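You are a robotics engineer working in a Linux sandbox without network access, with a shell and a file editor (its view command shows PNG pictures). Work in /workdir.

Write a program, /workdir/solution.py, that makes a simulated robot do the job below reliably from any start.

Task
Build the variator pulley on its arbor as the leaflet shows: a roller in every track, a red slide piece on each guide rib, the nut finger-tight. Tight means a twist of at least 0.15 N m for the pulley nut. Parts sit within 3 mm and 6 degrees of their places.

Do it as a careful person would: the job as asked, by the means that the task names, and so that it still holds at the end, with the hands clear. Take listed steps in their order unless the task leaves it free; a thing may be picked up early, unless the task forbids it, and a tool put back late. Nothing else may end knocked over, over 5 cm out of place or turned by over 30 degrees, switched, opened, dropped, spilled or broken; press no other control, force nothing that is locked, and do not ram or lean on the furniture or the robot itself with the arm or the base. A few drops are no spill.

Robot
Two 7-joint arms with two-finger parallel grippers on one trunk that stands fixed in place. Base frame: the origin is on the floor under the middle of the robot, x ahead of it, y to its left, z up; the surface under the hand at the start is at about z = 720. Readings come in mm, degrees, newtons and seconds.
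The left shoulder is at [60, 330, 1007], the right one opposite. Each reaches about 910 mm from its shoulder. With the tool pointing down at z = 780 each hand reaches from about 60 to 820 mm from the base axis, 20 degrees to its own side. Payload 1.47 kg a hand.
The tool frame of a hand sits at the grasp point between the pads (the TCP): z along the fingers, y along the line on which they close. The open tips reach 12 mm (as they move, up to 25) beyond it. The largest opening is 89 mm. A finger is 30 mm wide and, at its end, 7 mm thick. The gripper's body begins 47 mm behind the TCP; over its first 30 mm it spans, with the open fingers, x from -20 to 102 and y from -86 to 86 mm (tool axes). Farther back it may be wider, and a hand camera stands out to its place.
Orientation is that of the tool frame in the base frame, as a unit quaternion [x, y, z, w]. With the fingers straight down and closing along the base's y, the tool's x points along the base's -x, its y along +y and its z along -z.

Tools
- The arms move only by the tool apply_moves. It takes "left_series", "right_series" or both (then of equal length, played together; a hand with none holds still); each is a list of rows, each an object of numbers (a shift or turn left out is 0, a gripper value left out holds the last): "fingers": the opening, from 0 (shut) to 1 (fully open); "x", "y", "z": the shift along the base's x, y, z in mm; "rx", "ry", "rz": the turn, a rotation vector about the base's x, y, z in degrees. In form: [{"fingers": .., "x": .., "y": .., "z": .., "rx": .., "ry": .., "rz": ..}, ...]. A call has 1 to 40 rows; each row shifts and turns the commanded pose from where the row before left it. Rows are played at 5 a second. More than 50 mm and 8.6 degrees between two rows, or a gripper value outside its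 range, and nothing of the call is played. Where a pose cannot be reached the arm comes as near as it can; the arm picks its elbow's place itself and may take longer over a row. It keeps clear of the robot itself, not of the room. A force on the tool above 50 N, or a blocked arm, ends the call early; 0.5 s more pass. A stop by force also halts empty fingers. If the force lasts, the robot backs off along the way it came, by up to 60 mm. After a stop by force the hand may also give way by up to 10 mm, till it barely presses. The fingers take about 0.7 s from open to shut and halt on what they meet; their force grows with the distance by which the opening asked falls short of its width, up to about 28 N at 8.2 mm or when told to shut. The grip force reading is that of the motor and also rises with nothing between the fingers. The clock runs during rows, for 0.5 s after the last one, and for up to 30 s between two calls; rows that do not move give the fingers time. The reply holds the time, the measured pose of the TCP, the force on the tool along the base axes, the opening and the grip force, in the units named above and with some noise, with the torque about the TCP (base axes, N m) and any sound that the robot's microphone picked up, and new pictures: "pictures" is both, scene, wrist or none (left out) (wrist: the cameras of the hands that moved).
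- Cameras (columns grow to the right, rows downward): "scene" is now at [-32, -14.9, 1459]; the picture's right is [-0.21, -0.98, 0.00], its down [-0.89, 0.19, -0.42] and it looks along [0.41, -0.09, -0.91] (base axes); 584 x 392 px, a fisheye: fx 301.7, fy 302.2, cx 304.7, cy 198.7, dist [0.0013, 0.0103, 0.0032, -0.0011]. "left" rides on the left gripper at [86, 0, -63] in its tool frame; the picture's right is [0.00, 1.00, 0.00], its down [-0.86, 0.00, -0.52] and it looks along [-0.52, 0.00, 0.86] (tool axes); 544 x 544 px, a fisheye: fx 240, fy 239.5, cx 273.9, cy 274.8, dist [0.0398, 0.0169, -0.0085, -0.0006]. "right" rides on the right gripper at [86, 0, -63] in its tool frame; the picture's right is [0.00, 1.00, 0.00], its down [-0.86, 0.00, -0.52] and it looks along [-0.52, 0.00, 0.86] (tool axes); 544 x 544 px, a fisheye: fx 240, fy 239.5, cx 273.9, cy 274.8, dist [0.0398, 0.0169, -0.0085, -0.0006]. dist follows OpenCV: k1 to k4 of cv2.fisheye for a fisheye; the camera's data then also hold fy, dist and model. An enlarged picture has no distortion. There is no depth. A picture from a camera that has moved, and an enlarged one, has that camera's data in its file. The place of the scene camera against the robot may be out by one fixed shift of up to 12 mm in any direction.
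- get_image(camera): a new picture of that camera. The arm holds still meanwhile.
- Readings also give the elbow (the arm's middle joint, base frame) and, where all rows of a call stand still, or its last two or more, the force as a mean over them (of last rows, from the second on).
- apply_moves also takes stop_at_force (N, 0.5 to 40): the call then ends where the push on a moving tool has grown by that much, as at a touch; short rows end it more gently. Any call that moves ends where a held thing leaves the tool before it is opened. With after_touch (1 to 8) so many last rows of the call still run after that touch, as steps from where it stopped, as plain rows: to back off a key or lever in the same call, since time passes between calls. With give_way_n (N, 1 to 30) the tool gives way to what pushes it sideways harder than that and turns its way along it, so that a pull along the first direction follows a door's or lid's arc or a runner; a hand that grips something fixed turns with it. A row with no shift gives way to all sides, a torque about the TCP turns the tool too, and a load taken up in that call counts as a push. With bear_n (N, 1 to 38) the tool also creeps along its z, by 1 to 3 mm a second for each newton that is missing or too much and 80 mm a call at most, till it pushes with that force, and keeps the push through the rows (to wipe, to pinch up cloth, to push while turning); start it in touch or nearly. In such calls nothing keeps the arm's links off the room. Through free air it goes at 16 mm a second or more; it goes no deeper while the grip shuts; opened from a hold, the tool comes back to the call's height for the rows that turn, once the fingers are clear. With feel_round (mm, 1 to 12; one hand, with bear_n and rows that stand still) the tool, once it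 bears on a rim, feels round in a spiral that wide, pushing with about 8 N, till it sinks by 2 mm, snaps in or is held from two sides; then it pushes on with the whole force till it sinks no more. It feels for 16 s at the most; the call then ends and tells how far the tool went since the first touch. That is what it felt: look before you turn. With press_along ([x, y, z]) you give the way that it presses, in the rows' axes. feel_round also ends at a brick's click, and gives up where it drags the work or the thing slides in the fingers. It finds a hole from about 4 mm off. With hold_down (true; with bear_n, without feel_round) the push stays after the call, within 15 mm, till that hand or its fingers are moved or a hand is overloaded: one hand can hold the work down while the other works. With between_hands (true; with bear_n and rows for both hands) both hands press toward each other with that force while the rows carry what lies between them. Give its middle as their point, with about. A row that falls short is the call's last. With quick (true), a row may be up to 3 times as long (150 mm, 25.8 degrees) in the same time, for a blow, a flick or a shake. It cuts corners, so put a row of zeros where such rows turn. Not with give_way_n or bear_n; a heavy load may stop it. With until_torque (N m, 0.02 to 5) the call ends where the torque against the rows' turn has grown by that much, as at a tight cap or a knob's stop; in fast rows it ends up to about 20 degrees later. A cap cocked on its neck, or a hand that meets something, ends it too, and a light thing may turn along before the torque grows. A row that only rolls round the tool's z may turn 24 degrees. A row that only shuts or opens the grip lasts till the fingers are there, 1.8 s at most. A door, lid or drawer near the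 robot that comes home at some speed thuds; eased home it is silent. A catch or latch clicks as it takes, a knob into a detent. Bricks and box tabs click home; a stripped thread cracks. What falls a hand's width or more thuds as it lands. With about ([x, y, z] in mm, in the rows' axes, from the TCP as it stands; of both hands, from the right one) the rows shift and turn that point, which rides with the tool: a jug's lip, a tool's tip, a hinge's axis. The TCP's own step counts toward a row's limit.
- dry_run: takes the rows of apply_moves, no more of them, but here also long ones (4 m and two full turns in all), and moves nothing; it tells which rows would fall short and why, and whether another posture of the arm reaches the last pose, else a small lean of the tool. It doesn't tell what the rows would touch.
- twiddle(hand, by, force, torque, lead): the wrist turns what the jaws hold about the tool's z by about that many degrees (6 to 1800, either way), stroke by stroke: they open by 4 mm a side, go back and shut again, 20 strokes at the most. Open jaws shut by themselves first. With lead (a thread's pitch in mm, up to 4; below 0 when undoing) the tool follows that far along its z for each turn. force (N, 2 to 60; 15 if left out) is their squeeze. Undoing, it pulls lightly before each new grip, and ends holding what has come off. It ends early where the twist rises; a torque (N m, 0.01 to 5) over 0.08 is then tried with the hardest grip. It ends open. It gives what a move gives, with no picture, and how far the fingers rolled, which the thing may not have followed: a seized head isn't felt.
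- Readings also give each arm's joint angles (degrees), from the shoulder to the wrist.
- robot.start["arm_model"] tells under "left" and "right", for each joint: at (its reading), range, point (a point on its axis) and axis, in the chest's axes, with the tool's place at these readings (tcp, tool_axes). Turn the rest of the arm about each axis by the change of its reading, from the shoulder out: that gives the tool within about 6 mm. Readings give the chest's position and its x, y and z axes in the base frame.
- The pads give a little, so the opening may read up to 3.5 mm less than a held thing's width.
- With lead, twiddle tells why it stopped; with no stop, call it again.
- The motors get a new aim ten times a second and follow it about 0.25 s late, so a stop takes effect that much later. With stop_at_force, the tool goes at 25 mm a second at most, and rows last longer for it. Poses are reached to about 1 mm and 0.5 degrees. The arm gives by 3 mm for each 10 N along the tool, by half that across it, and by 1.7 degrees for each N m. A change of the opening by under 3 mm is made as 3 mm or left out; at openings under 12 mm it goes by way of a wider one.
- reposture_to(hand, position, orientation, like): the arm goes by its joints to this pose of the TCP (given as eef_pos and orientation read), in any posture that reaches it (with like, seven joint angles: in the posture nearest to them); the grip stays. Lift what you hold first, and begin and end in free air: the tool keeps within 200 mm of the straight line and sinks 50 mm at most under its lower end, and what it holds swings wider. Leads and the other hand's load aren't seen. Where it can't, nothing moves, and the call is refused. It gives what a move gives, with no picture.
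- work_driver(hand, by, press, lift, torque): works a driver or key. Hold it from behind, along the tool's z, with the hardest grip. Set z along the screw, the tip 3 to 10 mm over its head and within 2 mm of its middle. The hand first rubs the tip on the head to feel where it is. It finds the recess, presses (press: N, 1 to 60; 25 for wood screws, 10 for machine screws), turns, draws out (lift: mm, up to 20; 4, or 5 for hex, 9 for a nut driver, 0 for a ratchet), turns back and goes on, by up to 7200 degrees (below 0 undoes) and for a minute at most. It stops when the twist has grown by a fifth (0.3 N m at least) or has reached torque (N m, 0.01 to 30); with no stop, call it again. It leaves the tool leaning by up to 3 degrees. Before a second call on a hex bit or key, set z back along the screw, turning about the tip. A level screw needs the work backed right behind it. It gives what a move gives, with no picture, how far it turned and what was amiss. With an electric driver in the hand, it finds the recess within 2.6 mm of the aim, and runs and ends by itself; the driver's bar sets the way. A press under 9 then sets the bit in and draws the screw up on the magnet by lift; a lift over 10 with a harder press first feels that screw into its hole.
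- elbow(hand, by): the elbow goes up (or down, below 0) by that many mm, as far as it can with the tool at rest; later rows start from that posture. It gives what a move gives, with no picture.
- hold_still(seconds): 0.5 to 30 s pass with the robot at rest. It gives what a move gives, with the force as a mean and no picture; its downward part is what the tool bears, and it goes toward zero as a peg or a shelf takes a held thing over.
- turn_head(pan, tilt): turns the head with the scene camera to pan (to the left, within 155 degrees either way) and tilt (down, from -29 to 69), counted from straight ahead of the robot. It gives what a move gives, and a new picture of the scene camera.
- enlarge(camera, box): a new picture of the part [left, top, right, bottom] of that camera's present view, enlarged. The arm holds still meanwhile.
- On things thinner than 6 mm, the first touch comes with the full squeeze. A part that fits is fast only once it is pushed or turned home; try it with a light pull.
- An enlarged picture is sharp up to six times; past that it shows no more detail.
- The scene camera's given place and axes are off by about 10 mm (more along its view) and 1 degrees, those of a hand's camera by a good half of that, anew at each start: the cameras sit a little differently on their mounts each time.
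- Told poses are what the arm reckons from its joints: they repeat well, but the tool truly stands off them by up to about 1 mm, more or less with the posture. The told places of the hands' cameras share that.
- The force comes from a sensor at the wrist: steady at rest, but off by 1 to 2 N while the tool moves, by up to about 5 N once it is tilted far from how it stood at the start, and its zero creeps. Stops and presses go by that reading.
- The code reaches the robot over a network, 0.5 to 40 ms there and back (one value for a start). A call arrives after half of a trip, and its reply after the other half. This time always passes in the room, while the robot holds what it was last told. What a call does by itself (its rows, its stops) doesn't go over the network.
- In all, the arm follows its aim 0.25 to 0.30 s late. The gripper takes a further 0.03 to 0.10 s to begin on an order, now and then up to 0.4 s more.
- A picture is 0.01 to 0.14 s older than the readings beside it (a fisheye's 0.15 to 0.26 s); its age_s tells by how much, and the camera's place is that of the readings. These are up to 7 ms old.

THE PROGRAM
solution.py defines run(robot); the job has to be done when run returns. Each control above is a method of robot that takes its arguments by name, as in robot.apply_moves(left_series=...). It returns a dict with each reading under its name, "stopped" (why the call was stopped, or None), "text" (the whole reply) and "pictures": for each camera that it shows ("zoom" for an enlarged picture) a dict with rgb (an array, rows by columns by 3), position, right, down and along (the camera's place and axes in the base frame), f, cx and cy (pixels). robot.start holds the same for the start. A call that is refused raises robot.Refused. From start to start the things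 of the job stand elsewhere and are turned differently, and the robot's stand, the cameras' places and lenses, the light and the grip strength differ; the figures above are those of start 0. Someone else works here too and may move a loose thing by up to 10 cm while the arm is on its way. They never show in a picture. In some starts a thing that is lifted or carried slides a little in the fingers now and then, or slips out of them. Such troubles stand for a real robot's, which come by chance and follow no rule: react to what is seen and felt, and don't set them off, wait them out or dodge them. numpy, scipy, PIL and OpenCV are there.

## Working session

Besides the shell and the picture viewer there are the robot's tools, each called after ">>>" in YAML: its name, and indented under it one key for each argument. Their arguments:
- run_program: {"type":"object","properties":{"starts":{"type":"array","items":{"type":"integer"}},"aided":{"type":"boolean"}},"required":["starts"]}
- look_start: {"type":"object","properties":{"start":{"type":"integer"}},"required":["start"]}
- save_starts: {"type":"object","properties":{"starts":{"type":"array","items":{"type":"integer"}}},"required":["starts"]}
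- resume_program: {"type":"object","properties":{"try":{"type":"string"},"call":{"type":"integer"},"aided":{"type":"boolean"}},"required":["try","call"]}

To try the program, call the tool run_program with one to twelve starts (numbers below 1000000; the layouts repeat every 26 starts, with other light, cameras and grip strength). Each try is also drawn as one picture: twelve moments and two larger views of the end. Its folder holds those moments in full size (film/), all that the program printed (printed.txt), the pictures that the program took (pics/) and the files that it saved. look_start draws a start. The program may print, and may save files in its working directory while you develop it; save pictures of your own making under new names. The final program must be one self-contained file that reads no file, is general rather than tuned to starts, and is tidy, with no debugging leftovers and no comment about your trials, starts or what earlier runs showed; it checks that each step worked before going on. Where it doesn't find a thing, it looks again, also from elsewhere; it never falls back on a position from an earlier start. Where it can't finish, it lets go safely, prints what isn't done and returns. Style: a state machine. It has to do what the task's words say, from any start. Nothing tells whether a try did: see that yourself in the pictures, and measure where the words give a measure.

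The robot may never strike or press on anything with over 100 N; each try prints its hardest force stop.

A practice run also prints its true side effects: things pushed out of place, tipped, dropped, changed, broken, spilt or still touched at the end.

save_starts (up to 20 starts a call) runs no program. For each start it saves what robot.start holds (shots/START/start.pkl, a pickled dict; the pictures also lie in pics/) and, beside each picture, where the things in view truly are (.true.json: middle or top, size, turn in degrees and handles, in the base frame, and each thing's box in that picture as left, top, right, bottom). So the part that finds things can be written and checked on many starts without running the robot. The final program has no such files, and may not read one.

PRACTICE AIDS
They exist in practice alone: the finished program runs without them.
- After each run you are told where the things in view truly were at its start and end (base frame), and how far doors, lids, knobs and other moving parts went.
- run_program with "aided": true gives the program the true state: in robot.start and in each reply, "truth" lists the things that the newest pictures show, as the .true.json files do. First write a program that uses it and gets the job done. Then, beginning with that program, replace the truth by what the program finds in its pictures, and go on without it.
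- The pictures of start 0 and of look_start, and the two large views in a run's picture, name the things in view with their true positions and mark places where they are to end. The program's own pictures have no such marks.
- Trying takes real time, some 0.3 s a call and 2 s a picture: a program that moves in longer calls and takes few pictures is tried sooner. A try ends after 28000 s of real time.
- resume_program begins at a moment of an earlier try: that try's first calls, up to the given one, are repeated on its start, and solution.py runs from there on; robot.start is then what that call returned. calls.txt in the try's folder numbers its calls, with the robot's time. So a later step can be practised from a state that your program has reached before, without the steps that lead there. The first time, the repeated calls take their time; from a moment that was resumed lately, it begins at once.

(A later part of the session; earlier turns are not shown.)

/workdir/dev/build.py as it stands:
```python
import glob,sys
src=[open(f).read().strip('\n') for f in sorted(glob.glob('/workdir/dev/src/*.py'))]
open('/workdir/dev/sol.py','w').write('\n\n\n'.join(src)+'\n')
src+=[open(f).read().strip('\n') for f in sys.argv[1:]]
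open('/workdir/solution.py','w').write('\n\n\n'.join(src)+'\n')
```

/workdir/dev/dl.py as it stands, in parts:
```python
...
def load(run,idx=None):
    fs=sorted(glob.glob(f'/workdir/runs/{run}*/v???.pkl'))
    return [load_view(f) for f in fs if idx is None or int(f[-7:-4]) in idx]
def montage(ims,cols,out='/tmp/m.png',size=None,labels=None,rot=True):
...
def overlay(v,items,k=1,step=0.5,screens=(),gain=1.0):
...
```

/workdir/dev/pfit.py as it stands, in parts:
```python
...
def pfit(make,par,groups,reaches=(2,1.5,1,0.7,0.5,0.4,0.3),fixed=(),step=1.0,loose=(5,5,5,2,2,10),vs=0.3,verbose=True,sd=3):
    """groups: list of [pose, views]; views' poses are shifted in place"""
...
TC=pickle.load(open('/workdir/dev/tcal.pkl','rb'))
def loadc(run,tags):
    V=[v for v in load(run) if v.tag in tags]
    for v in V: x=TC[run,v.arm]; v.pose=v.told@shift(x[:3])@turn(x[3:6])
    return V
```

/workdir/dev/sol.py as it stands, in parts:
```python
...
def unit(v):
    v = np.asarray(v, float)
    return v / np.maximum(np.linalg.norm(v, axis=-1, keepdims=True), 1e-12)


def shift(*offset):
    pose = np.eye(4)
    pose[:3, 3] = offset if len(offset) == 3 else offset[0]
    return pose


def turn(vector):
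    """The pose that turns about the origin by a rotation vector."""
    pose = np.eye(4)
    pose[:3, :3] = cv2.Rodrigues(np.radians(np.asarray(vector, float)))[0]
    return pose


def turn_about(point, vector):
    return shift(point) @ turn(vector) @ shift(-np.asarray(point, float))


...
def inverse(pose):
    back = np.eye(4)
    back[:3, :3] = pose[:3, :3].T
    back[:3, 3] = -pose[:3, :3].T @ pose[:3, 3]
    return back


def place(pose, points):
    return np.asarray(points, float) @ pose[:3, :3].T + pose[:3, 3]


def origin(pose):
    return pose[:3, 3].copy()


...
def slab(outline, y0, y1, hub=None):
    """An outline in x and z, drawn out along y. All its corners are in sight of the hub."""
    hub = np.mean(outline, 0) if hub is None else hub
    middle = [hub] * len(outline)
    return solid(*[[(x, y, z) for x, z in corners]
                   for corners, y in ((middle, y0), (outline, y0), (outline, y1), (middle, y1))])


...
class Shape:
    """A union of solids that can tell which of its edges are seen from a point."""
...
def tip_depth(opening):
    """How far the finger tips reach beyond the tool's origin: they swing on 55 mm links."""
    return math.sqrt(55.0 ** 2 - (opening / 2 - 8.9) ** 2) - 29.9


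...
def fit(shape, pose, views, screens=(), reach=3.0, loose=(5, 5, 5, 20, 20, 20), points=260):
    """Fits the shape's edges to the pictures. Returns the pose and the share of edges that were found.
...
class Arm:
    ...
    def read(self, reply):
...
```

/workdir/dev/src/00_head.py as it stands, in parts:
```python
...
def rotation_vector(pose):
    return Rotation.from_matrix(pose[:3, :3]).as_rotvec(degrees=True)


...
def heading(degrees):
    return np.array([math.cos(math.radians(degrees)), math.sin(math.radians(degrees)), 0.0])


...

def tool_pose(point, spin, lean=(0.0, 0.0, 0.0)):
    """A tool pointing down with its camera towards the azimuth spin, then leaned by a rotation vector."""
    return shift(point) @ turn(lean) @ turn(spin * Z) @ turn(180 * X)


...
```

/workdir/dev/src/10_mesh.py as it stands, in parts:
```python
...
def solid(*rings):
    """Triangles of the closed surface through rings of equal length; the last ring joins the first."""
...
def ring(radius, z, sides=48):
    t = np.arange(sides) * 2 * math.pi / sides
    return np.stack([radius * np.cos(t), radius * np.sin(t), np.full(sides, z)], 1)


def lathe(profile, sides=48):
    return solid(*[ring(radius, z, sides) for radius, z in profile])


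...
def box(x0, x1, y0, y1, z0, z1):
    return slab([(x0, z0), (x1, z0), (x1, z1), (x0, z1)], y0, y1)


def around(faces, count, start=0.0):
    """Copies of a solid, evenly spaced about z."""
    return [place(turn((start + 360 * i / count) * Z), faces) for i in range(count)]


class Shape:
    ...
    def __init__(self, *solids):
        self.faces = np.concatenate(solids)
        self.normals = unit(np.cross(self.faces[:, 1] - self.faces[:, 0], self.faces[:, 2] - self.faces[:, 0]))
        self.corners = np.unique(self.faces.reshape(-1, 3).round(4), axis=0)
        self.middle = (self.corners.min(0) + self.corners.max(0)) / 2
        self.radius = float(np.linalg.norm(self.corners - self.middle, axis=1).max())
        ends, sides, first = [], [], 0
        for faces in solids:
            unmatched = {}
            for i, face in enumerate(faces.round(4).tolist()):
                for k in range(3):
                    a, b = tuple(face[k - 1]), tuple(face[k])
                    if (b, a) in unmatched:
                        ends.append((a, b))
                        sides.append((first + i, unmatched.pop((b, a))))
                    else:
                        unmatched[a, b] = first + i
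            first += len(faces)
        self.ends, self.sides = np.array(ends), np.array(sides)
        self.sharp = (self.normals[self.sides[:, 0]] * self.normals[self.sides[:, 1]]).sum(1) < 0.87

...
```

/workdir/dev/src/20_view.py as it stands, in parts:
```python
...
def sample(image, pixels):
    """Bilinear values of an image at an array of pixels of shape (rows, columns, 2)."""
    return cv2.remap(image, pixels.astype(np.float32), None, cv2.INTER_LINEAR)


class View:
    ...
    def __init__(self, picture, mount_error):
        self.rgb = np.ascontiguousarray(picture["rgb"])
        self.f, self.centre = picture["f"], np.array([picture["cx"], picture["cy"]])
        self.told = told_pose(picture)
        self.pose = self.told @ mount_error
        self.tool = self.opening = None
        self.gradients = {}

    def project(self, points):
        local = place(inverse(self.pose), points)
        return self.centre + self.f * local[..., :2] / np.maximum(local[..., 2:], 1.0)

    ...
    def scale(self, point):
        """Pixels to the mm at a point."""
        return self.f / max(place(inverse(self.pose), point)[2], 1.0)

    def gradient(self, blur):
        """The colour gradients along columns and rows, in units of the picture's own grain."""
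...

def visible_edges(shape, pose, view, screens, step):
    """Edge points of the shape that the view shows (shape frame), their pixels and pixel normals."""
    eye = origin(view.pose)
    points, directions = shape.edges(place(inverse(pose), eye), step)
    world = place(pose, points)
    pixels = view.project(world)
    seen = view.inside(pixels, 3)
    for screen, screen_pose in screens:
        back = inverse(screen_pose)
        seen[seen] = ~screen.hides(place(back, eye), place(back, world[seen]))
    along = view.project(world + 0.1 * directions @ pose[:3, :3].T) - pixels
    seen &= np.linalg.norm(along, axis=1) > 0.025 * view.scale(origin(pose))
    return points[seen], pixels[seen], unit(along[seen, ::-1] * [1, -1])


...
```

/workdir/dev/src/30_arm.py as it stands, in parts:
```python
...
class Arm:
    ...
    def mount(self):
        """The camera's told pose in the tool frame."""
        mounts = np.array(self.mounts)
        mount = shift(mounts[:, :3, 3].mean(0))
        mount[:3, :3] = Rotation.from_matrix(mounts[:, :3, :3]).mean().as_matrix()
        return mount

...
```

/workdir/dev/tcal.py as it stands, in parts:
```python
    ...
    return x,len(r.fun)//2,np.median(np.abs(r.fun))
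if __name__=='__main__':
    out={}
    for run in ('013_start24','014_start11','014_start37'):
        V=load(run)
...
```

View /tmp/m.png

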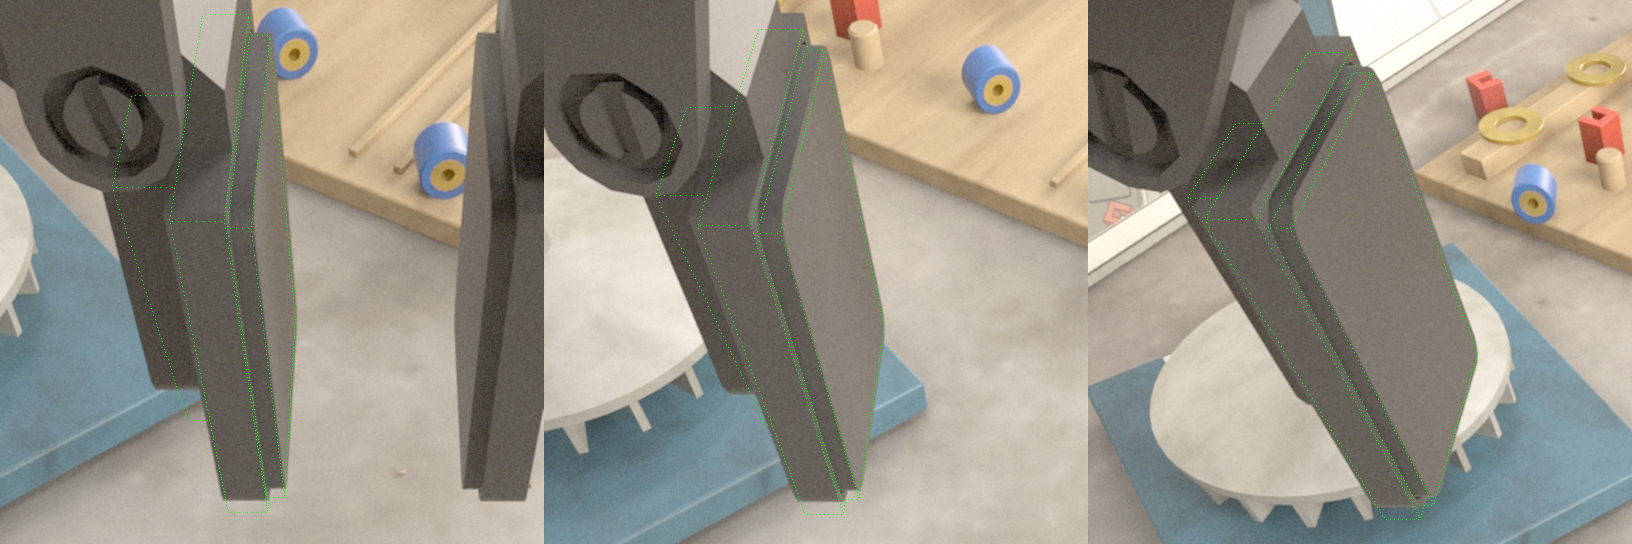

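```bash
cd /workdir/dev && cat > m_finger.py <<'E'
from pfit import *
def rounded(a,z0,z1,r):
    t=np.radians([0,30,60,90]);o=[]
    for k,(cx,cz) in enumerate(((a-r,z1-r),(r-a,z1-r),(r-a,z0+r),(a-r,z0+r))):
        o+=[(cx+r*math.cos(u+k*math.pi/2),cz+r*math.sin(u+k*math.pi/2)) for u in t]
    return o
def make(a,b,c,d,e,g,k,h,i,j,j2,r,r2,y0):
    rib=place(turn(90*Z),slab([(g-1,-i),(j,-i),(j2,-36),(g-1,-36)],-h,h))
    return Shape(slab(rounded(a,-c,-b,r),y0,d),slab(rounded(e,-k,0,r2),d,g),rib)
par=dict(a=14.5,b=1.5,c=37.5,d=2,e=16,g=6.5,k=39,h=7,i=6,j=12.2,j2=14,r=2,r2=2.5,y0=0)
def sub(w,side): return turn((0 if side>0 else 180)*Z)@shift(0,w/2,tip_depth(w))
def views(run,arm):
    V=[v for v in loadc(run,['finger']) if v.arm==arm]
    for k,v in enumerate(V):
        v.pose=inverse(v.tool)@v.pose; v.sub=sub(v.opening,(-1,1)[k%2])
    return V
if __name__=='__main__':
    G=[[np.eye(4),views(r,a)] for r,a in TC if (r,a)!=('013_start24','left')]
    par=pfit(make,par,G,loose=(.3,.3,.3,.2,.2,.2),vs=0.02,reaches=(1,0.7,.5,.4,.3,.2,.2),step=0.5,fixed=())
    sh=make(**par)
    montage([overlay(v,[(sh,g[0]@v.sub)],gain=1.8) for g in G[3:4] for v in g[1][0::2]],3)
E
python3 m_finger.py
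```

```text
a=14.73(0.01) b=1.37(0.03) c=38.85(0.03) d=2.19(0.01) e=15.74(0.02) g=7.19(0.01) k=38.94(0.03) h=7.67(0.04) i=6.82(0.14) j=14.09(0.03) j2=14.20(0.02) r=2.90(0.04) r2=3.63(0.05) y0=0.11(0.01) score 0.57 vshift [0.01 0.03 0.01]
   [ 0.02 -0.17  0.84] tilt 0.08 yaw 0.0
   [ 0.2  -0.44 -0.14] tilt 0.15 yaw 0.2
   [-0.    0.23 -0.  ] tilt 0.19 yaw -0.1
   [-0.29  0.18  0.81] tilt 0.19 yaw -0.1
   [-0.26  0.56  0.61] tilt 0.13 yaw -0.6
```

View /tmp/m.png

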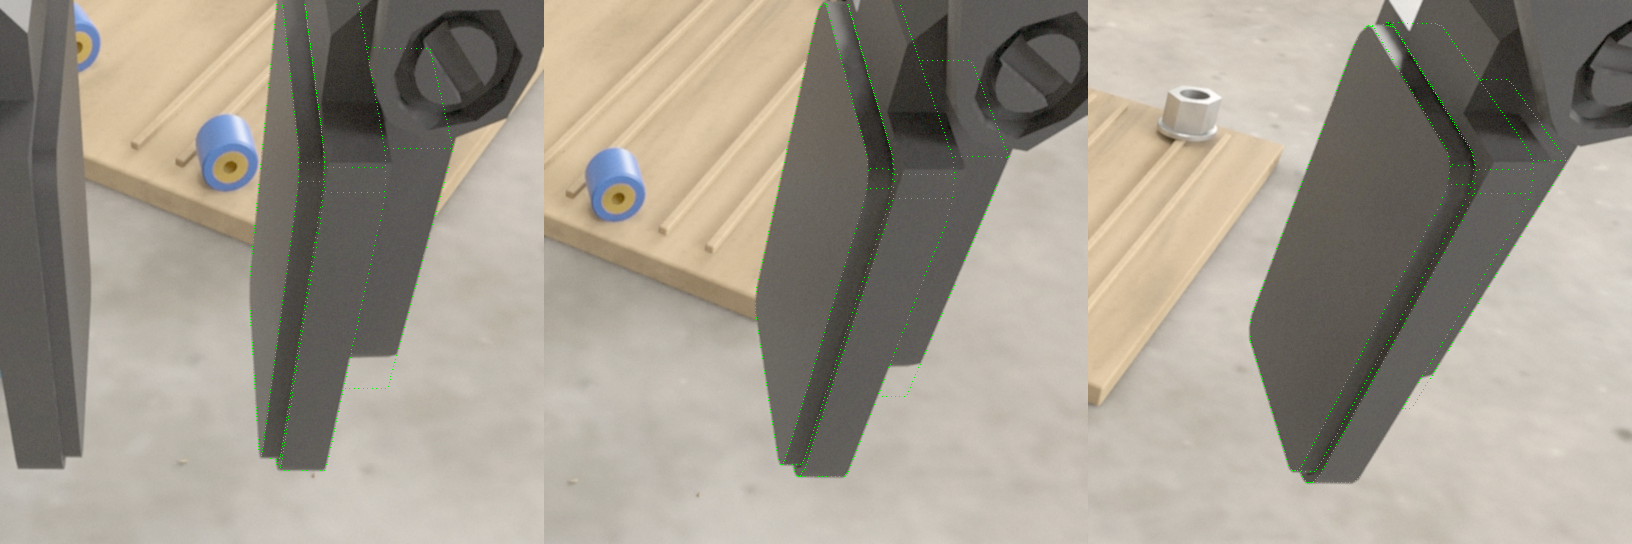

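```bash
cd /workdir/dev && sed -i 's/sum(1) < 0.87/sum(1) < 0.85/' src/10_mesh.py && python3 build.py && python3 - <<'E'
from m_finger import *
par=dict(a=14.7,b=1.4,c=38.8,d=2.2,e=15.8,g=7.2,k=39,h=7.7,i=10.3,j=14.1,j2=14.2,r=2.9,r2=3.6,y0=0.1)
G=[[np.eye(4),views(r,a)] for r,a in TC if (r,a)!=('013_start24','left')]
par=pfit(make,par,G,loose=(1,1,1,.5,.5,.5),vs=0.02,reaches=(1,0.7,.5,.4,.3,.2,.2,.2),step=0.5,fixed=())
E
cat > m_big.py <<'E'
from pfit import *
def pulley(R,Ri,zr,zo,af,zh,rb,ri,wi,wo,zw,r0,r1,t,zt,l0,lw,zl,s0,s1,sw,zs,zf):
    body=lathe([(ri+1,0),(14,0),(R,zo),(R,zr),(Ri,zr),(Ri,zf),(20,5),(ri+1,5)],36)
    hub=solid(ring(af/2/math.cos(math.pi/6),4,6),ring(af/2/math.cos(math.pi/6),zh,6),ring(0,zh,6),ring(0,4,6))
    bush=lathe([(ri,zh-1),(rb,zh-1),(rb,zh+0.05),(ri,zh+0.05)],24)
    walls=around(box(14,47,wi,wo,4,zw),6,30)+around(box(14,47,-wo,-wi,4,zw),6,30)
    return Shape(body,hub,bush,*walls,*around(box(r0,r1,-t,t,8,zt),3),*around(box(l0,47,-lw,lw,8,zl),3),*around(box(s0,s1,-sw,sw,8,zs),3))
PP=dict(R=50,Ri=47,zr=24,zo=9,af=30,zh=22,rb=12,ri=10.3,wi=7.2,wo=9,zw=16,r0=38,r1=47,t=1.7,zt=30,l0=31,lw=7.2,zl=18,s0=31,s1=33,sw=5,zs=20,zf=15)
def truth_pose(run,name,i=0):
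    t=pickle.load(open(f'/workdir/runs/{run}/truth.pkl','rb'))[name][i]
    return shift(*t['centre'][:2],t['foot_top_z'][0])@turn(t['yaw']*Z)
if __name__=='__main__':
    V=loadc('014_start11',['sliding pulley','rib']);P=truth_pose('014_start11','sliding pulley')
    sh=pulley(**PP)
    montage([overlay(v,[(sh,P)]) for v in V if v.n in (15,18,19,20,21,22)],3)
E
python3 m_big.py
```

```text
a=14.73(0.01) b=1.32(0.03) c=38.82(0.03) d=2.20(0.01) e=15.74(0.02) g=7.20(0.01) k=38.90(0.03) h=7.67(0.04) i=11.47(0.04) j=14.13(0.03) j2=14.20(0.02) r=2.91(0.04) r2=3.53(0.05) y0=0.11(0.01) score 0.60 vshift [0.01 0.03 0.01]
   [-0.01 -0.17  0.83] tilt 0.15 yaw 0.1
   [ 0.18 -0.44 -0.16] tilt 0.23 yaw 0.2
   [-0.02  0.24 -0.03] tilt 0.29 yaw -0.1
   [-0.31  0.18  0.79] tilt 0.21 yaw -0.1
   [-0.28  0.56  0.58] tilt 0.15 yaw -0.6
```

View /tmp/m.png

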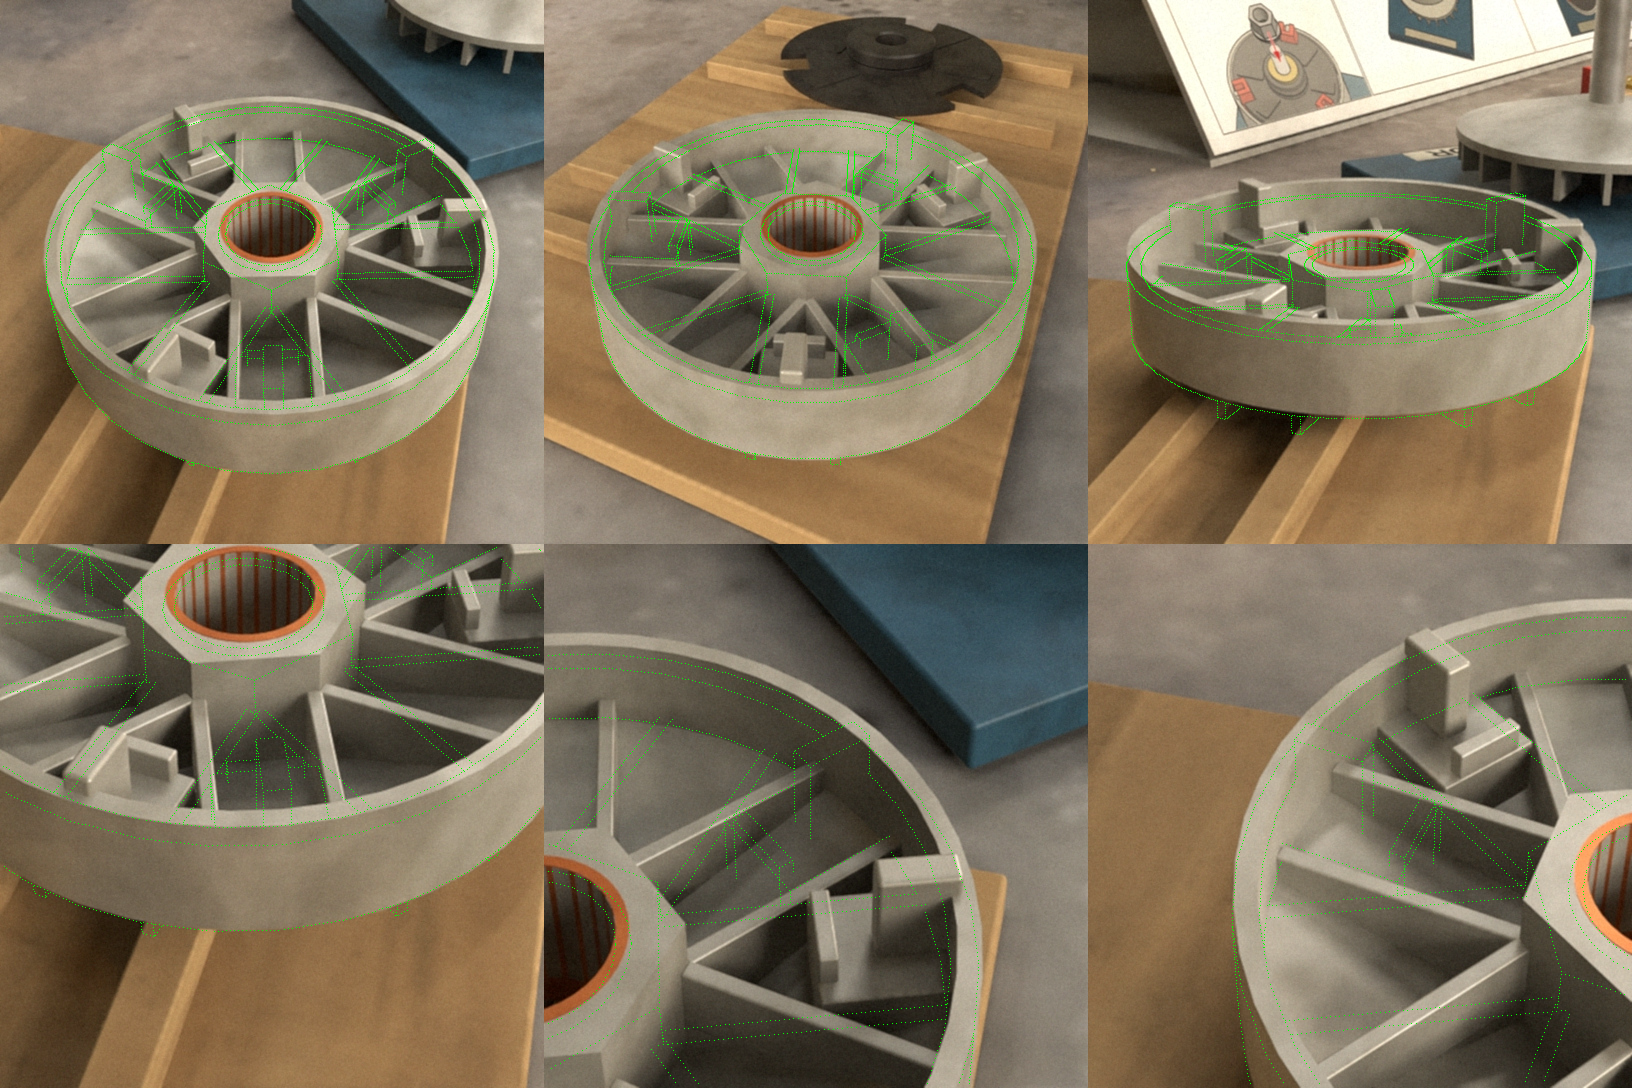

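```bash
cd /workdir/dev && python3 - <<'E'
s=open('m_big.py').read()
s=s.replace("walls=around(box(14,47,wi,wo,4,zw),6,30)+around(box(14,47,-wo,-wi,4,zw),6,30)","o=[(14,3),(48,11),(48,zw),(14,zw2)]\n    walls=around(slab(o,wi,wo),6,30)+around(slab(o,-wo,-wi),6,30)").replace("zs,zf):","zs,zf,zw2):").replace("-t,t,8,zt","-t,t,11,zt").replace("-lw,lw,8,zl","-lw,lw,9,zl")
s=s.replace("zr=24","zr=26.3").replace("zf=15)","zf=15,zw2=15)").replace("zh=22","zh=23").replace("r0=38,r1=47","r0=39,r1=47.5").replace("zs=20","zs=21")
open('m_big.py','w').write(s)
E
python3 - <<'E'
from m_big import *
V=loadc('014_start11',['sliding pulley','rib']);P=truth_pose('014_start11','sliding pulley')
sh=pulley(**PP)
for y in (30,-30): 
    t=time.time();p,s=fit(sh,P@turn(y*Z),V[:3]);print(y,s,origin(p),time.time()-t)
y=max((30,-30),key=lambda y:fit(sh,P@turn(y*Z),V[:3])[1])
G=[[truth_pose(r,'sliding pulley')@turn(y*Z),loadc(r,['sliding pulley','rib'])] for r in ('014_start11','014_start37')]
par=pfit(pulley,PP,G,reaches=(3,2,1.5,1,1,.7,.5,.4,.3,.3))
sh=pulley(**par)
montage([overlay(v,[(sh,G[1][0])]) for v in G[1][1] if v.n in (18,21,22)],3)
E
```

```text
30 0.2408865940046049 [595.76 338.86 737.51] 0.1693580150604248
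-30 0.2761289553172825 [595.72 338.89 737.42] 0.1048271656036377
R=50.12(0.03) Ri=47.37(0.03) zr=26.47(0.13) zo=8.42(0.13) af=31.17(0.03) zh=23.46(0.13) rb=11.84(0.02) ri=11.83(0.00) wi=8.26(0.02) wo=8.26(0.01) zw=15.50(0.13) r0=39.17(0.03) r1=48.35(0.05) t=1.97(0.02) zt=28.87(0.13) l0=32.07(0.03) lw=7.51(0.03) zl=17.13(0.13) s0=32.17(0.03) s1=32.16(0.03) sw=5.00(0.04) zs=21.22(0.13) zf=13.09(0.13) zw2=15.47(0.13) score 0.56 vshift [0.22 0.2  0.17]
   [595.75 338.86 737.11] tilt 0.15 yaw 106.3
   [595.86 338.88 736.27] tilt 0.05 yaw 106.6
```

View /tmp/m.png

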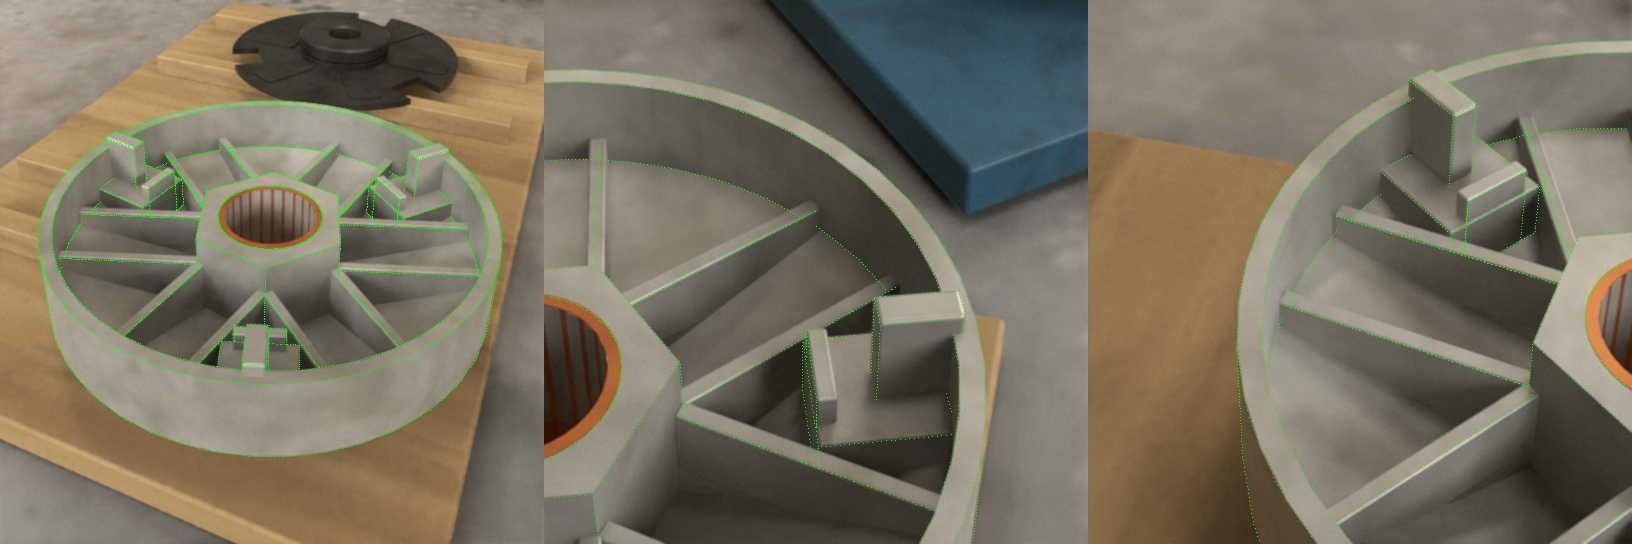

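```bash
cd /workdir/dev && python3 - <<'E'
s=open('src/20_view.py').read()
s=s.replace("""        self.gradients = {}
""","""        self.gradients, self.cache = {}, {}
""")
s=s.replace('''

def visible_edges(''','''
    def nearness(self, reach):
        """For each of eight directions of the normal, how near a clear edge is: 0 to 1, fading over reach pixels."""
        reach = max(2, round(reach))
        if reach not in self.cache:
            dx, dy = self.gradient(1.3)
            cosine, sine = (dx ** 2 - dy ** 2).sum(2), 2 * (dx * dy).sum(2)
            power, doubled = np.hypot(cosine, sine), np.arctan2(sine, cosine)
            grid = np.indices(power.shape)[::-1].transpose(1, 2, 0)
            normal = np.stack([np.cos(doubled / 2), np.sin(doubled / 2)], -1)
            crest = (power >= sample(power, grid + normal)) & (power >= sample(power, grid - normal))
            clear = crest * power / (power + 25)
            disc = cv2.getStructuringElement(cv2.MORPH_ELLIPSE, (reach | 1, reach | 1))
            layers = [cv2.dilate(clear * np.maximum(np.cos(doubled - k * math.pi / 4), 0) ** 3, disc) for k in range(8)]
            self.cache[reach] = np.float16([cv2.GaussianBlur(layer, (0, 0), reach / 3) for layer in layers])
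        return self.cache[reach]


def visible_edges(''')
s+='''

def search(shape, poses, offsets, views, screens=(), reach=1.5):
    """Tries each pose at each offset. Returns (score, pose at its best offset) pairs, the best first."""
    found = []
    for pose in poses:
        total, count = np.zeros(len(offsets)), 5
        for view in views:
            points, _, normals = visible_edges(shape, pose, view, [*screens, *hand_screens(view)], shape.radius / 6)
            pixels = view.project(place(pose, points) + offsets[:, None])
            inside = view.inside(pixels)
            column, row = np.moveaxis((pixels * inside[..., None] + 0.5).astype(int), -1, 0)
            layer = np.round(np.arctan2(normals[:, 1], normals[:, 0]) * 8 / math.pi).astype(int) % 8
            nearness = view.nearness(reach * view.scale(origin(poses[0])))
            total, count = total + (nearness[layer, row, column] * inside).sum(1, float), count + len(points)
        found.append((total.max() / count, shift(offsets[total.argmax()]) @ pose))
    return sorted(found, key=lambda pair: -pair[0])
'''
open('src/20_view.py','w').write(s)
s=open('src/00_head.py').read()
s=s.replace('''def tool_pose(''','''def lattice(*axes):
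    """All points with their coordinates out of the given lists."""
    return np.stack(np.meshgrid(*axes, indexing="ij"), -1).reshape(-1, len(axes)).astype(float)


def spread(limit, step):
    """Values a step apart from -limit to limit."""
    count = int(limit / step + 1e-9)
    return np.arange(-count, count + 1) * step


def tool_pose(''')
open('src/00_head.py','w').write(s)
s=open('src/20_view.py').read().replace('spread','sigma')
open('src/20_view.py','w').write(s)
E
cat > src/15_parts.py <<'E'
# ---------------------------------------------------------------- the hand

FULL_OPENING = 88.8


def tip_depth(opening):
    """How far the finger tips reach beyond the tool's origin: they swing on 55 mm links."""
    return math.sqrt(55.0 ** 2 - (opening / 2 - 8.9) ** 2) - 29.9


def rounded(half_width, z0, z1, radius):
    """The outline of a rectangle with rounded corners."""
    x, low, high = half_width - radius, z0 + radius, z1 - radius
    return [np.add(centre, radius * heading(90 * k + 30 * i)[:2])
            for k, centre in enumerate(((x, high), (-x, high), (-x, low), (x, low))) for i in range(4)]


def finger_poses(opening):
    """The fingers' frames in the tool frame: the origin in the middle of a pad's lower edge, y outwards."""
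    return [turn(side * Z) @ shift(0, opening / 2, tip_depth(opening)) for side in (0, 180)]


FINGER_SOLIDS = [slab(rounded(14.73, -38.45, -0.95, 2.9), 0.11, 2.2), slab(rounded(15.74, -38.55, 0.35, 3.5), 2.2, 7.2),
                 box(-7.67, 7.67, 6, 14.15, -36, -11.1)]
FINGER_SCREEN = Shape(box(-16.2, 16.2, -0.35, 7.8, -40, 0.8), box(-8.3, 8.3, 6, 15, -40, -10.5), box(-15, 15, 2, 36, -75, -38))


def hand_screens(view):
    """What of its own hand is in a camera's way."""
    return [] if view.tool is None else [(FINGER_SCREEN, view.tool @ pose) for pose in finger_poses(view.opening)]


def true_mount(views, mount):
    """The camera's true pose in the tool frame and the quality of that fit, from pictures of the open fingers."""
    fingers = Shape(*[place(pose, faces) for pose in finger_poses(views[0].opening) for faces in FINGER_SOLIDS])
    for view in views:
        view.pose, view.tool = mount, None
    offsets = lattice(spread(14, 1.4), spread(14, 1.4), spread(24, 3)) @ mount[:3, :3].T
    pose = search(fingers, [np.eye(4)], offsets, views, reach=2.0)[0][1]
    pose, score = fit(fingers, pose, views, reach=2.0, loose=(5, 5, 5, 1, 1, 1), points=1500)
    return inverse(pose) @ mount, score
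E
sed -i '/^FULL_OPENING = 88.8/d' src/30_arm.py; python3 build.py; cat > fcal.py <<'E'
from dl import *
TC=pickle.load(open('/workdir/dev/tcal.pkl','rb'));out={}
for (run,a),x in TC.items():
    V=[v for v in load(run) if v.tag=='finger' and v.arm==a]
    for w in (88.8,50):
        W=[v for v in V if abs(v.opening-w)<3]; m=inverse(W[0].tool)@W[0].told
        t=time.time();M,s=true_mount(W,m);e=inverse(m)@M;y=np.r_[origin(e),rotation_vector(e)]
        print(run,a,w,y,'%.2f %.1fs'%(s,time.time()-t))
        if w>80: out[run,a]=y
    print('   table',x[:6])
pickle.dump(out,open('fcal.pkl','wb'))
E
python3 fcal.py
```

```text
013_start24 left 88.8 [-4.31  2.11  2.66  0.04 -0.08  0.3 ] 0.57 0.3s
013_start24 left 50 [-4.36  2.05  2.39  0.04 -0.06  0.26] 0.57 0.3s
   table [-5.64  1.51  6.44  0.09 -0.11  1.25]
013_start24 right 88.8 [  1.35   0.97 -14.26   0.4   -0.58   0.76] 0.56 0.3s
013_start24 right 50 [  1.5    1.3  -14.79   0.6   -0.63   0.79] 0.60 0.3s
   table [  1.32   0.7  -13.98   0.4   -0.59   0.88]
014_start11 left 88.8 [-0.73  1.58 -7.75 -0.08  0.15 -0.17] 0.55 0.3s
014_start11 left 50 [-0.82  1.76 -7.52 -0.01  0.2  -0.17] 0.57 0.4s
   table [-1.02  1.31 -8.12 -0.27  0.15  0.05]
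014_start11 right 88.8 [-2.36  4.82 -6.06  0.61  0.   -0.35] 0.59 0.3s
014_start11 right 50 [-2.14  5.01 -5.97  0.71 -0.09 -0.33] 0.63 0.3s
   table [-2.1   4.63 -6.22  0.4  -0.03 -0.45]
014_start37 left 88.8 [ 1.73 -1.7  -4.69 -0.3  -0.53 -0.17] 0.56 0.3s
014_start37 left 50 [ 1.66 -1.68 -4.59 -0.28 -0.5  -0.17] 0.64 0.3s
   table [ 1.72 -1.99 -4.01 -0.47 -0.47 -0.29]
014_start37 right 88.8 [-5.54  1.36  3.55  0.51 -0.49  0.37] 0.67 0.3s
014_start37 right 50 [-5.42  1.58  3.58  0.65 -0.57  0.36] 0.68 0.3s
   table [-5.79  1.33  4.06  0.4  -0.24 -0.14]
```

```bash
cd /workdir/dev && python3 - <<'E'
from dl import *
TC=pickle.load(open('/workdir/dev/tcal.pkl','rb'));del TC['013_start24','left']
VV={k:[v for v in load(k[0]) if v.tag=='finger' and v.arm==k[1]] for k in TC}
MM={k:inverse(V[0].tool)@V[0].told for k,V in VV.items()}
for sp in (-0.1,0,0.1):
  sol.finger_poses=lambda o:[turn(side * Z) @ shift(0, o / 2, tip_depth(o))@turn_about((0,0,-20),sp*X) for side in (0, 180)]
  for w in (88.8,50):
    E=[];S=[]
    for k,x in TC.items():
        W=[v for v in VV[k] if abs(v.opening-w)<3]; m=MM[k]
        M,s=true_mount(W,m);e=inverse(m)@M;E.append(np.r_[origin(e),rotation_vector(e)]-x[:6]);S.append(s)
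    print(sp,w,np.mean(E,0),np.std(E,0),np.mean(S).round(3))
E
```

```text
-0.1 88.8 [ 0.07  0.34 -0.23  0.23 -0.05  0.08] [0.17 0.09 0.42 0.07 0.11 0.25] 0.582
-0.1 50 [ 0.14  0.64 -0.25  0.38 -0.08  0.09] [0.15 0.2  0.57 0.04 0.13 0.24] 0.624
0 88.8 [ 0.07  0.2  -0.19  0.14 -0.05  0.08] [0.17 0.08 0.41 0.08 0.11 0.25] 0.586
0 50 [ 0.13  0.39 -0.2   0.25 -0.08  0.08] [0.15 0.12 0.54 0.04 0.13 0.24] 0.625
0.1 88.8 [ 0.06  0.06 -0.14  0.06 -0.05  0.08] [0.18 0.08 0.4  0.09 0.11 0.24] 0.581
0.1 50 [ 0.13  0.15 -0.15  0.12 -0.08  0.08] [0.14 0.07 0.52 0.07 0.12 0.24] 0.617
```

```bash
cd /workdir/dev && python3 - <<'E'
s=open('src/15_parts.py').read()
s=s.replace("""    return [turn(side * Z) @ shift(0, opening / 2, tip_depth(opening)) for side in (0, 180)]""","""    splay = turn_about((0, 0, -20), 0.15 * X)
    return [turn(side * Z) @ shift(0, opening / 2, tip_depth(opening)) @ splay for side in (0, 180)]""")
open('src/15_parts.py','w').write(s)
s=open('pfit.py').read().replace('tcal.pkl','fcal.pkl'); open('pfit.py','w').write(s)
E
python3 build.py; python3 fcal.py >/dev/null; cat >> m_big.py <<'E'
def plate(R,z0,z1,n0,nw,rh,zh,ch,ri,ci):
    o=[]
    a=math.degrees(math.asin(nw/R))
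    for k in range(3):
        o+=list(place(turn(120*k*Z),[(n0,-nw,0),(n0,nw,0)]+[R*heading(t) for t in np.linspace(a,120-a,13)]))
    o=np.array(o);inner=unit(o)*10
    return Shape(solid(inner+z0*Z,o+z0*Z,o+z1*Z,inner+z1*Z),lathe([(ri,0),(rh,0),(rh,zh-ch),(rh-ch,zh),(ri+ci,zh),(ri,zh-ci)],32))
PL=dict(R=45,z0=0,z1=2,n0=33,nw=7.3,rh=17,zh=11,ch=.8,ri=6.5,ci=.7)
def arbor(bx0,bx1,by0,by1,bz,R,z0,z1,zc,rs,zs,rt,zt,zp):
    return Shape(box(bx0,bx1,by0,by1,0,bz),lathe([(0,z0),(R,z0),(R,z1),(rs,zc),(0,zc)],48),lathe([(0,zc-1),(rs,zc-1),(rs,zs),(rt,zp),(rt,zt),(0,zt)],16))
AR=dict(bx0=-65,bx1=65,by0=-75,by1=65,bz=12,R=50,z0=31,z1=34,zc=45,rs=6,zs=94,rt=5.1,zt=98,zp=95)
E
sed -i 's/^if __name__==.__main__.:/if 0:/' m_big.py; python3 - <<'E'
from m_big import *
RR=('013_start24','014_start11','014_start37')
G=[[truth_pose(r,'sliding pulley')@turn(-30*Z),loadc(r,['sliding pulley','rib'])] for r in RR]
P=dict(R=50.1,Ri=47.4,zr=27,zo=9,af=31.2,zh=24,rb=11.8,ri=10.3,wi=7.2,wo=8.7,zw=16,r0=39.2,r1=48.3,t=2,zt=29.5,l0=32,lw=7.5,zl=17.7,s0=32.1,s1=34.2,sw=5,zs=21.7,zf=13.6,zw2=16)
for g in G: g[0]=fit(pulley(**P),g[0],g[1],reach=2)[0]
par=pfit(pulley,P,G,reaches=(.8,.7,.5,.4,.3,.3),fixed=('zr',))
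G=[[truth_pose(r,'ramp plate')@turn(-30*Z),loadc(r,['ramp plate'])] for r in RR]
for g in G: g[0]=fit(plate(**PL),g[0],g[1],reach=3)[0]
pl=pfit(plate,PL,G,reaches=(1.5,1,.8,.7,.5,.4,.3,.3),fixed=('zh','ch','ci'))
ims=[overlay(v,[(plate(**pl),G[2][0])],gain=2) for v in G[2][1][-3:]]
G=[[truth_pose(r,'pulley arbor'),loadc(r,['pulley arbor','tip'])] for r in RR]
ims+=[overlay(v,[(arbor(**AR),G[1][0])]) for v in G[1][1] if v.n in (28,32,34)]
montage(ims,3)
E
```

```text
R=50.13(0.03) Ri=47.39(0.03) zo=8.92(0.03) af=31.15(0.03) zh=24.03(0.02) rb=11.84(0.02) ri=10.27(0.02) wi=7.11(0.01) wo=9.29(0.01) zw=17.29(0.03) r0=39.19(0.03) r1=48.42(0.05) t=1.91(0.02) zt=29.40(0.03) l0=32.16(0.03) lw=7.47(0.02) zl=17.62(0.03) s0=32.20(0.03) s1=34.38(0.03) sw=4.96(0.03) zs=21.81(0.03) zf=13.57(0.03) zw2=17.31(0.02) score 0.65 vshift [0.29 0.23 0.2 ]
   [479.16 427.94 734.96] tilt 0.28 yaw 69.6
   [595.94 338.79 736.12] tilt 0.07 yaw 106.5
   [595.63 338.99 735.87] tilt 0.05 yaw 106.5
R=45.51(0.03) z0=0.00(0.03) z1=2.42(0.02) n0=34.03(0.03) nw=7.71(0.02) rh=18.04(0.02) ri=6.47(0.02) score 0.51 vshift [0.16 0.24 0.21]
   [611.8  413.33 734.94] tilt 0.19 yaw -103.8
   [708.96 426.04 736.05] tilt 0.10 yaw -93.8
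   [708.73 426.04 735.79] tilt 0.05 yaw -93.8
```

View /tmp/m.png

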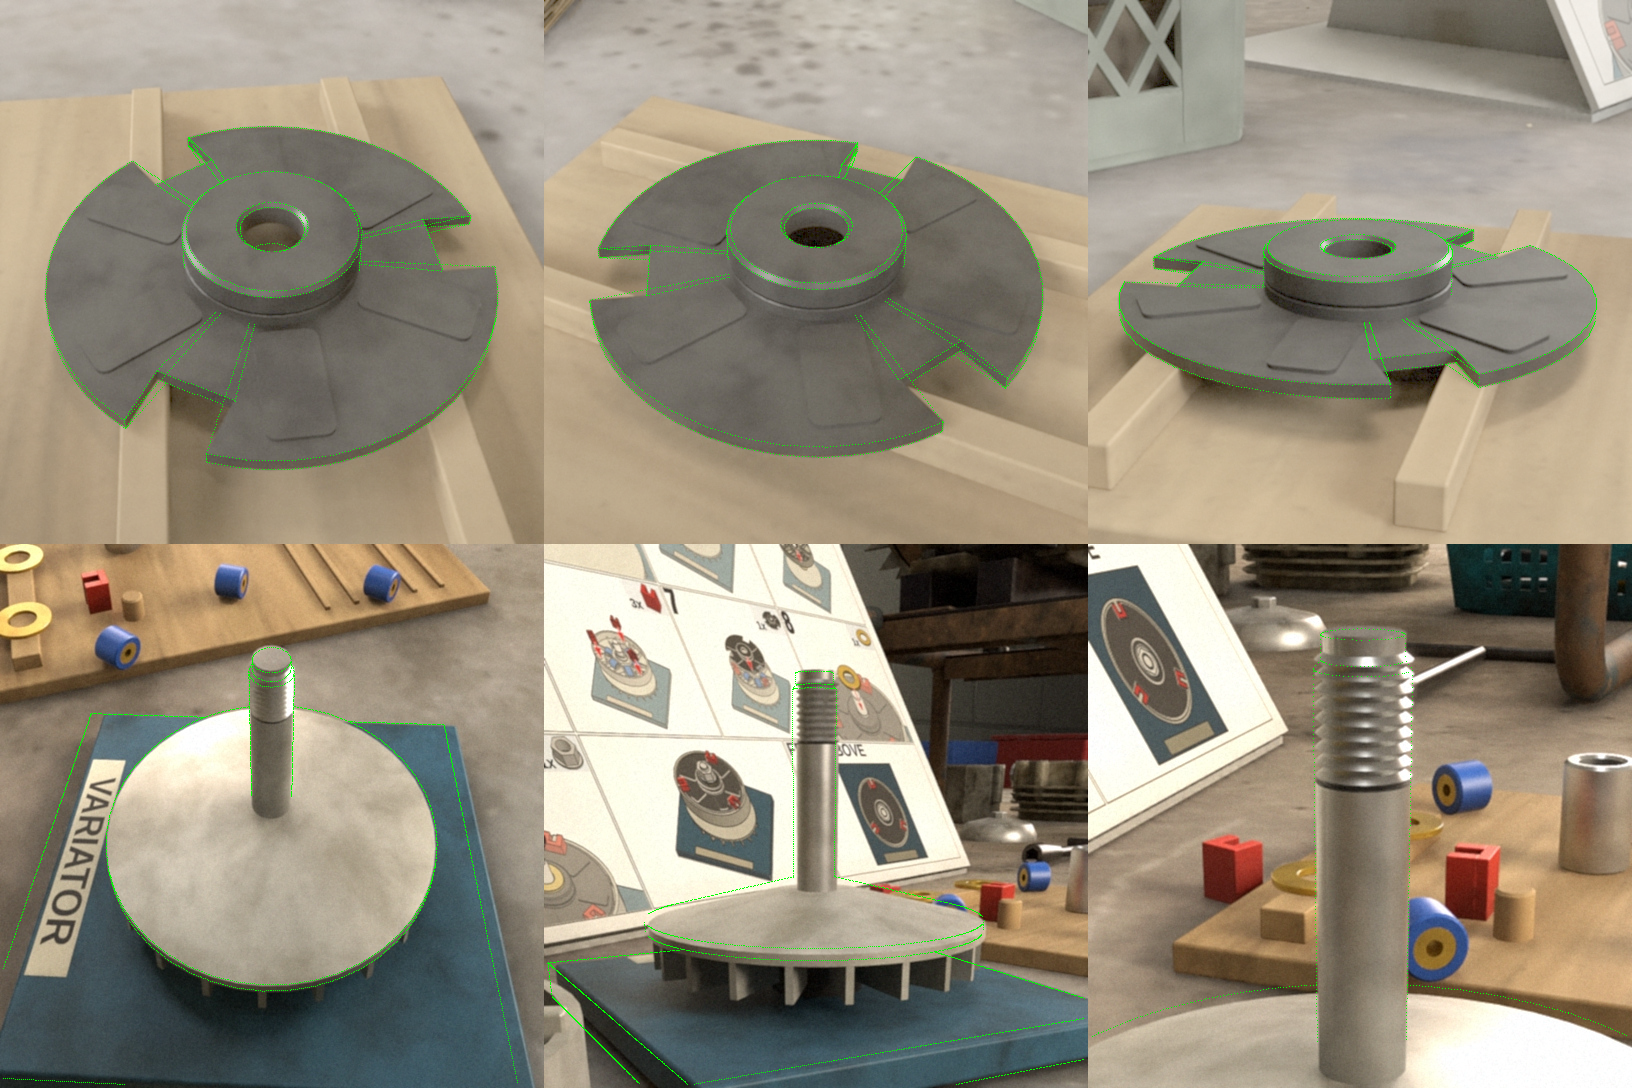

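```bash
cd /workdir/dev && cat > m_small.py <<'E'
from m_big import *
def roller(R,h,c,rc,ri): return Shape(lathe([(ri,-h),(R-c,-h),(R,c-h),(R,h-c),(R-c,h),(ri,h)],32),lathe([(ri+.5,-h-.03),(rc,-h-.03),(rc,h+.03),(ri+.5,h+.03)],24))
def sleeve(R,h,c,ri,ci): return Shape(lathe([(ri+ci,-h),(R-c,-h),(R,c-h),(R,h-c),(R-c,h),(ri+ci,h),(ri,h-ci),(ri,ci-h)],32))
def washer(R,ri,h): return Shape(lathe([(ri,-h),(R,-h),(R,h),(ri,h)],32))
def slide(a,b,h,s,w):
    out=np.array([(a,w,0),(a,b,0),(-a,b,0),(-a,-b,0),(a,-b,0),(a,-w,0),(s,-w,0),(s,w,0)]);m=(w+b)/2;x=(s-a)/2
    inn=np.array([(x,m,0)]*3+[(x,-m,0)]*4+[(x,m,0)])
    return Shape(solid(inn-h*Z,out-h*Z,out+h*Z,inn+h*Z))
def nut(R,z1,r2,z2,af,zt,ri):
    hexa=ring(af/2/math.cos(math.pi/6),0,6);hx=np.concatenate([[hexa[i]+t*(hexa[(i+1)%6]-hexa[i]) for t in (0,.25,.5,.75)] for i in range(6)])
    return Shape(lathe([(ri+.5,0),(R,0),(R,z1),(r2,z2),(ri+.5,z2)],32),solid(ring(ri,0,24),hx,hx+zt*Z,ring(ri,zt,24)))
def cpose(run,name,i=0):
    t=pickle.load(open(f'/workdir/runs/{run}/truth.pkl','rb'))[name][i]; return shift(t['centre'])@turn(t['yaw']*Z)
if __name__=='__main__':
    RR=('014_start11','014_start37')
    G=[[truth_pose(r,'pulley arbor'),loadc(r,['pulley arbor','tip'])] for r in RR]
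    AR.update(by0=-70,by1=70,z0=29.5,z1=32.5,zc=42)
    ar=pfit(arbor,AR,G,reaches=(2,1.5,1,.8,.7,.5,.4,.3,.3),fixed=('zt','zs','zp'))
    ims=[overlay(v,[(arbor(**ar),G[1][0])]) for v in G[1][1][-3:-1]]
    off=lattice(*[spread(2,.5)]*3)
    for name,mk,par,base,fx in (('roller weight',roller,dict(R=8,h=6.5,c=.7,rc=5,ri=1.5),turn(90*Y),()),('steel sleeve',sleeve,dict(R=10,h=15,c=1,ri=6.3,ci=.8),np.eye(4),()),('pulley washer',washer,dict(R=13,ri=6.5,h=1),np.eye(4),()),
        ('slide piece',slide,dict(a=5.5,b=6.5,h=8,s=-1.5,w=2.4),np.eye(4),()),('pulley nut',nut,dict(R=12.5,z1=1.5,r2=9,z2=2.5,af=19,zt=13,ri=6),shift(0,0,-6.5),('r2',))):
        sh=mk(**par);G=[]
        for r in RR:
            V=loadc(r,[name+' 0']);P=cpose(r,name)
            H=[P@turn(t)@turn(y*Z)@base for y in ((0,30) if 'nut' in name else (0,180) if 'slide' in name else (0,)) for t in (lattice(spread(8,8),spread(8,8),[0]) if 'nut' in name else [(0,0,0)])]
            G.append([fit(sh,search(sh,H,off,V)[0][1],V,reach=1.5)[0],V])
        print(name);p=pfit(mk,par,G,reaches=(.6,.5,.4,.3,.25,.2,.2),step=.3,loose=(5,5,5,10,10,10),fixed=fx,sd=.5)
        ims+=[overlay(v,[(mk(**p),G[1][0])])[72:-72,72:-72] for v in G[1][1][0:3:2]]
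    montage(ims,4,size=400)
E
python3 m_small.py
```

```text
bx0=-64.93(0.05) bx1=64.46(0.04) by0=-69.68(0.05) by1=69.93(0.04) bz=11.08(0.04) R=50.17(0.03) z0=28.88(0.05) z1=31.89(0.04) zc=42.54(0.12) rs=5.88(0.02) rt=5.02(0.04) score 0.52 vshift [0.28 0.26 0.18]
   [634.88 165.63 720.17] tilt 0.17 yaw 67.8
   [634.51 165.69 719.86] tilt 0.12 yaw 67.8
roller weight
R=7.97(0.01) h=6.53(0.01) c=0.57(0.01) rc=4.88(0.02) ri=1.46(0.03) score 0.64 vshift [0.18 0.19 0.17]
   [531.82  39.32 734.95] tilt 90.04 yaw -142.4
   [532.63  38.52 735.3 ] tilt 90.22 yaw -145.0
steel sleeve
R=10.08(0.01) h=15.04(0.02) c=0.94(0.01) ri=6.34(0.01) ci=0.95(0.01) score 0.65 vshift [0.18 0.22 0.17]
   [644.33 -51.54 741.97] tilt 0.04 yaw -94.3
   [644.99 -52.61 742.27] tilt 0.11 yaw -95.9
pulley washer
R=13.02(0.02) ri=6.40(0.02) h=0.84(0.01) score 0.72 vshift [0.26 0.24 0.15]
   [700.6   13.35 735.83] tilt 0.32 yaw -92.3
   [701.54  12.25 736.34] tilt 0.33 yaw -90.6
slide piece
a=5.37(0.01) b=6.44(0.01) h=7.84(0.02) s=-1.93(0.04) w=2.48(0.02) score 0.69 vshift [0.14 0.08 0.13]
   [665.23   0.02 734.98] tilt 0.66 yaw 3.0
   [738.24 -13.73 727.78] tilt 1.25 yaw -110.1
pulley nut
R=12.60(0.02) z1=1.34(0.02) z2=2.50(0.50) af=19.16(0.02) zt=12.82(0.02) ri=6.33(0.01) score 0.68 vshift [0.08 0.18 0.08]
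   [ 511.85 -112.51  728.89] tilt 7.53 yaw -42.5
   [ 512.39 -113.2   729.08] tilt 7.64 yaw -42.8
```

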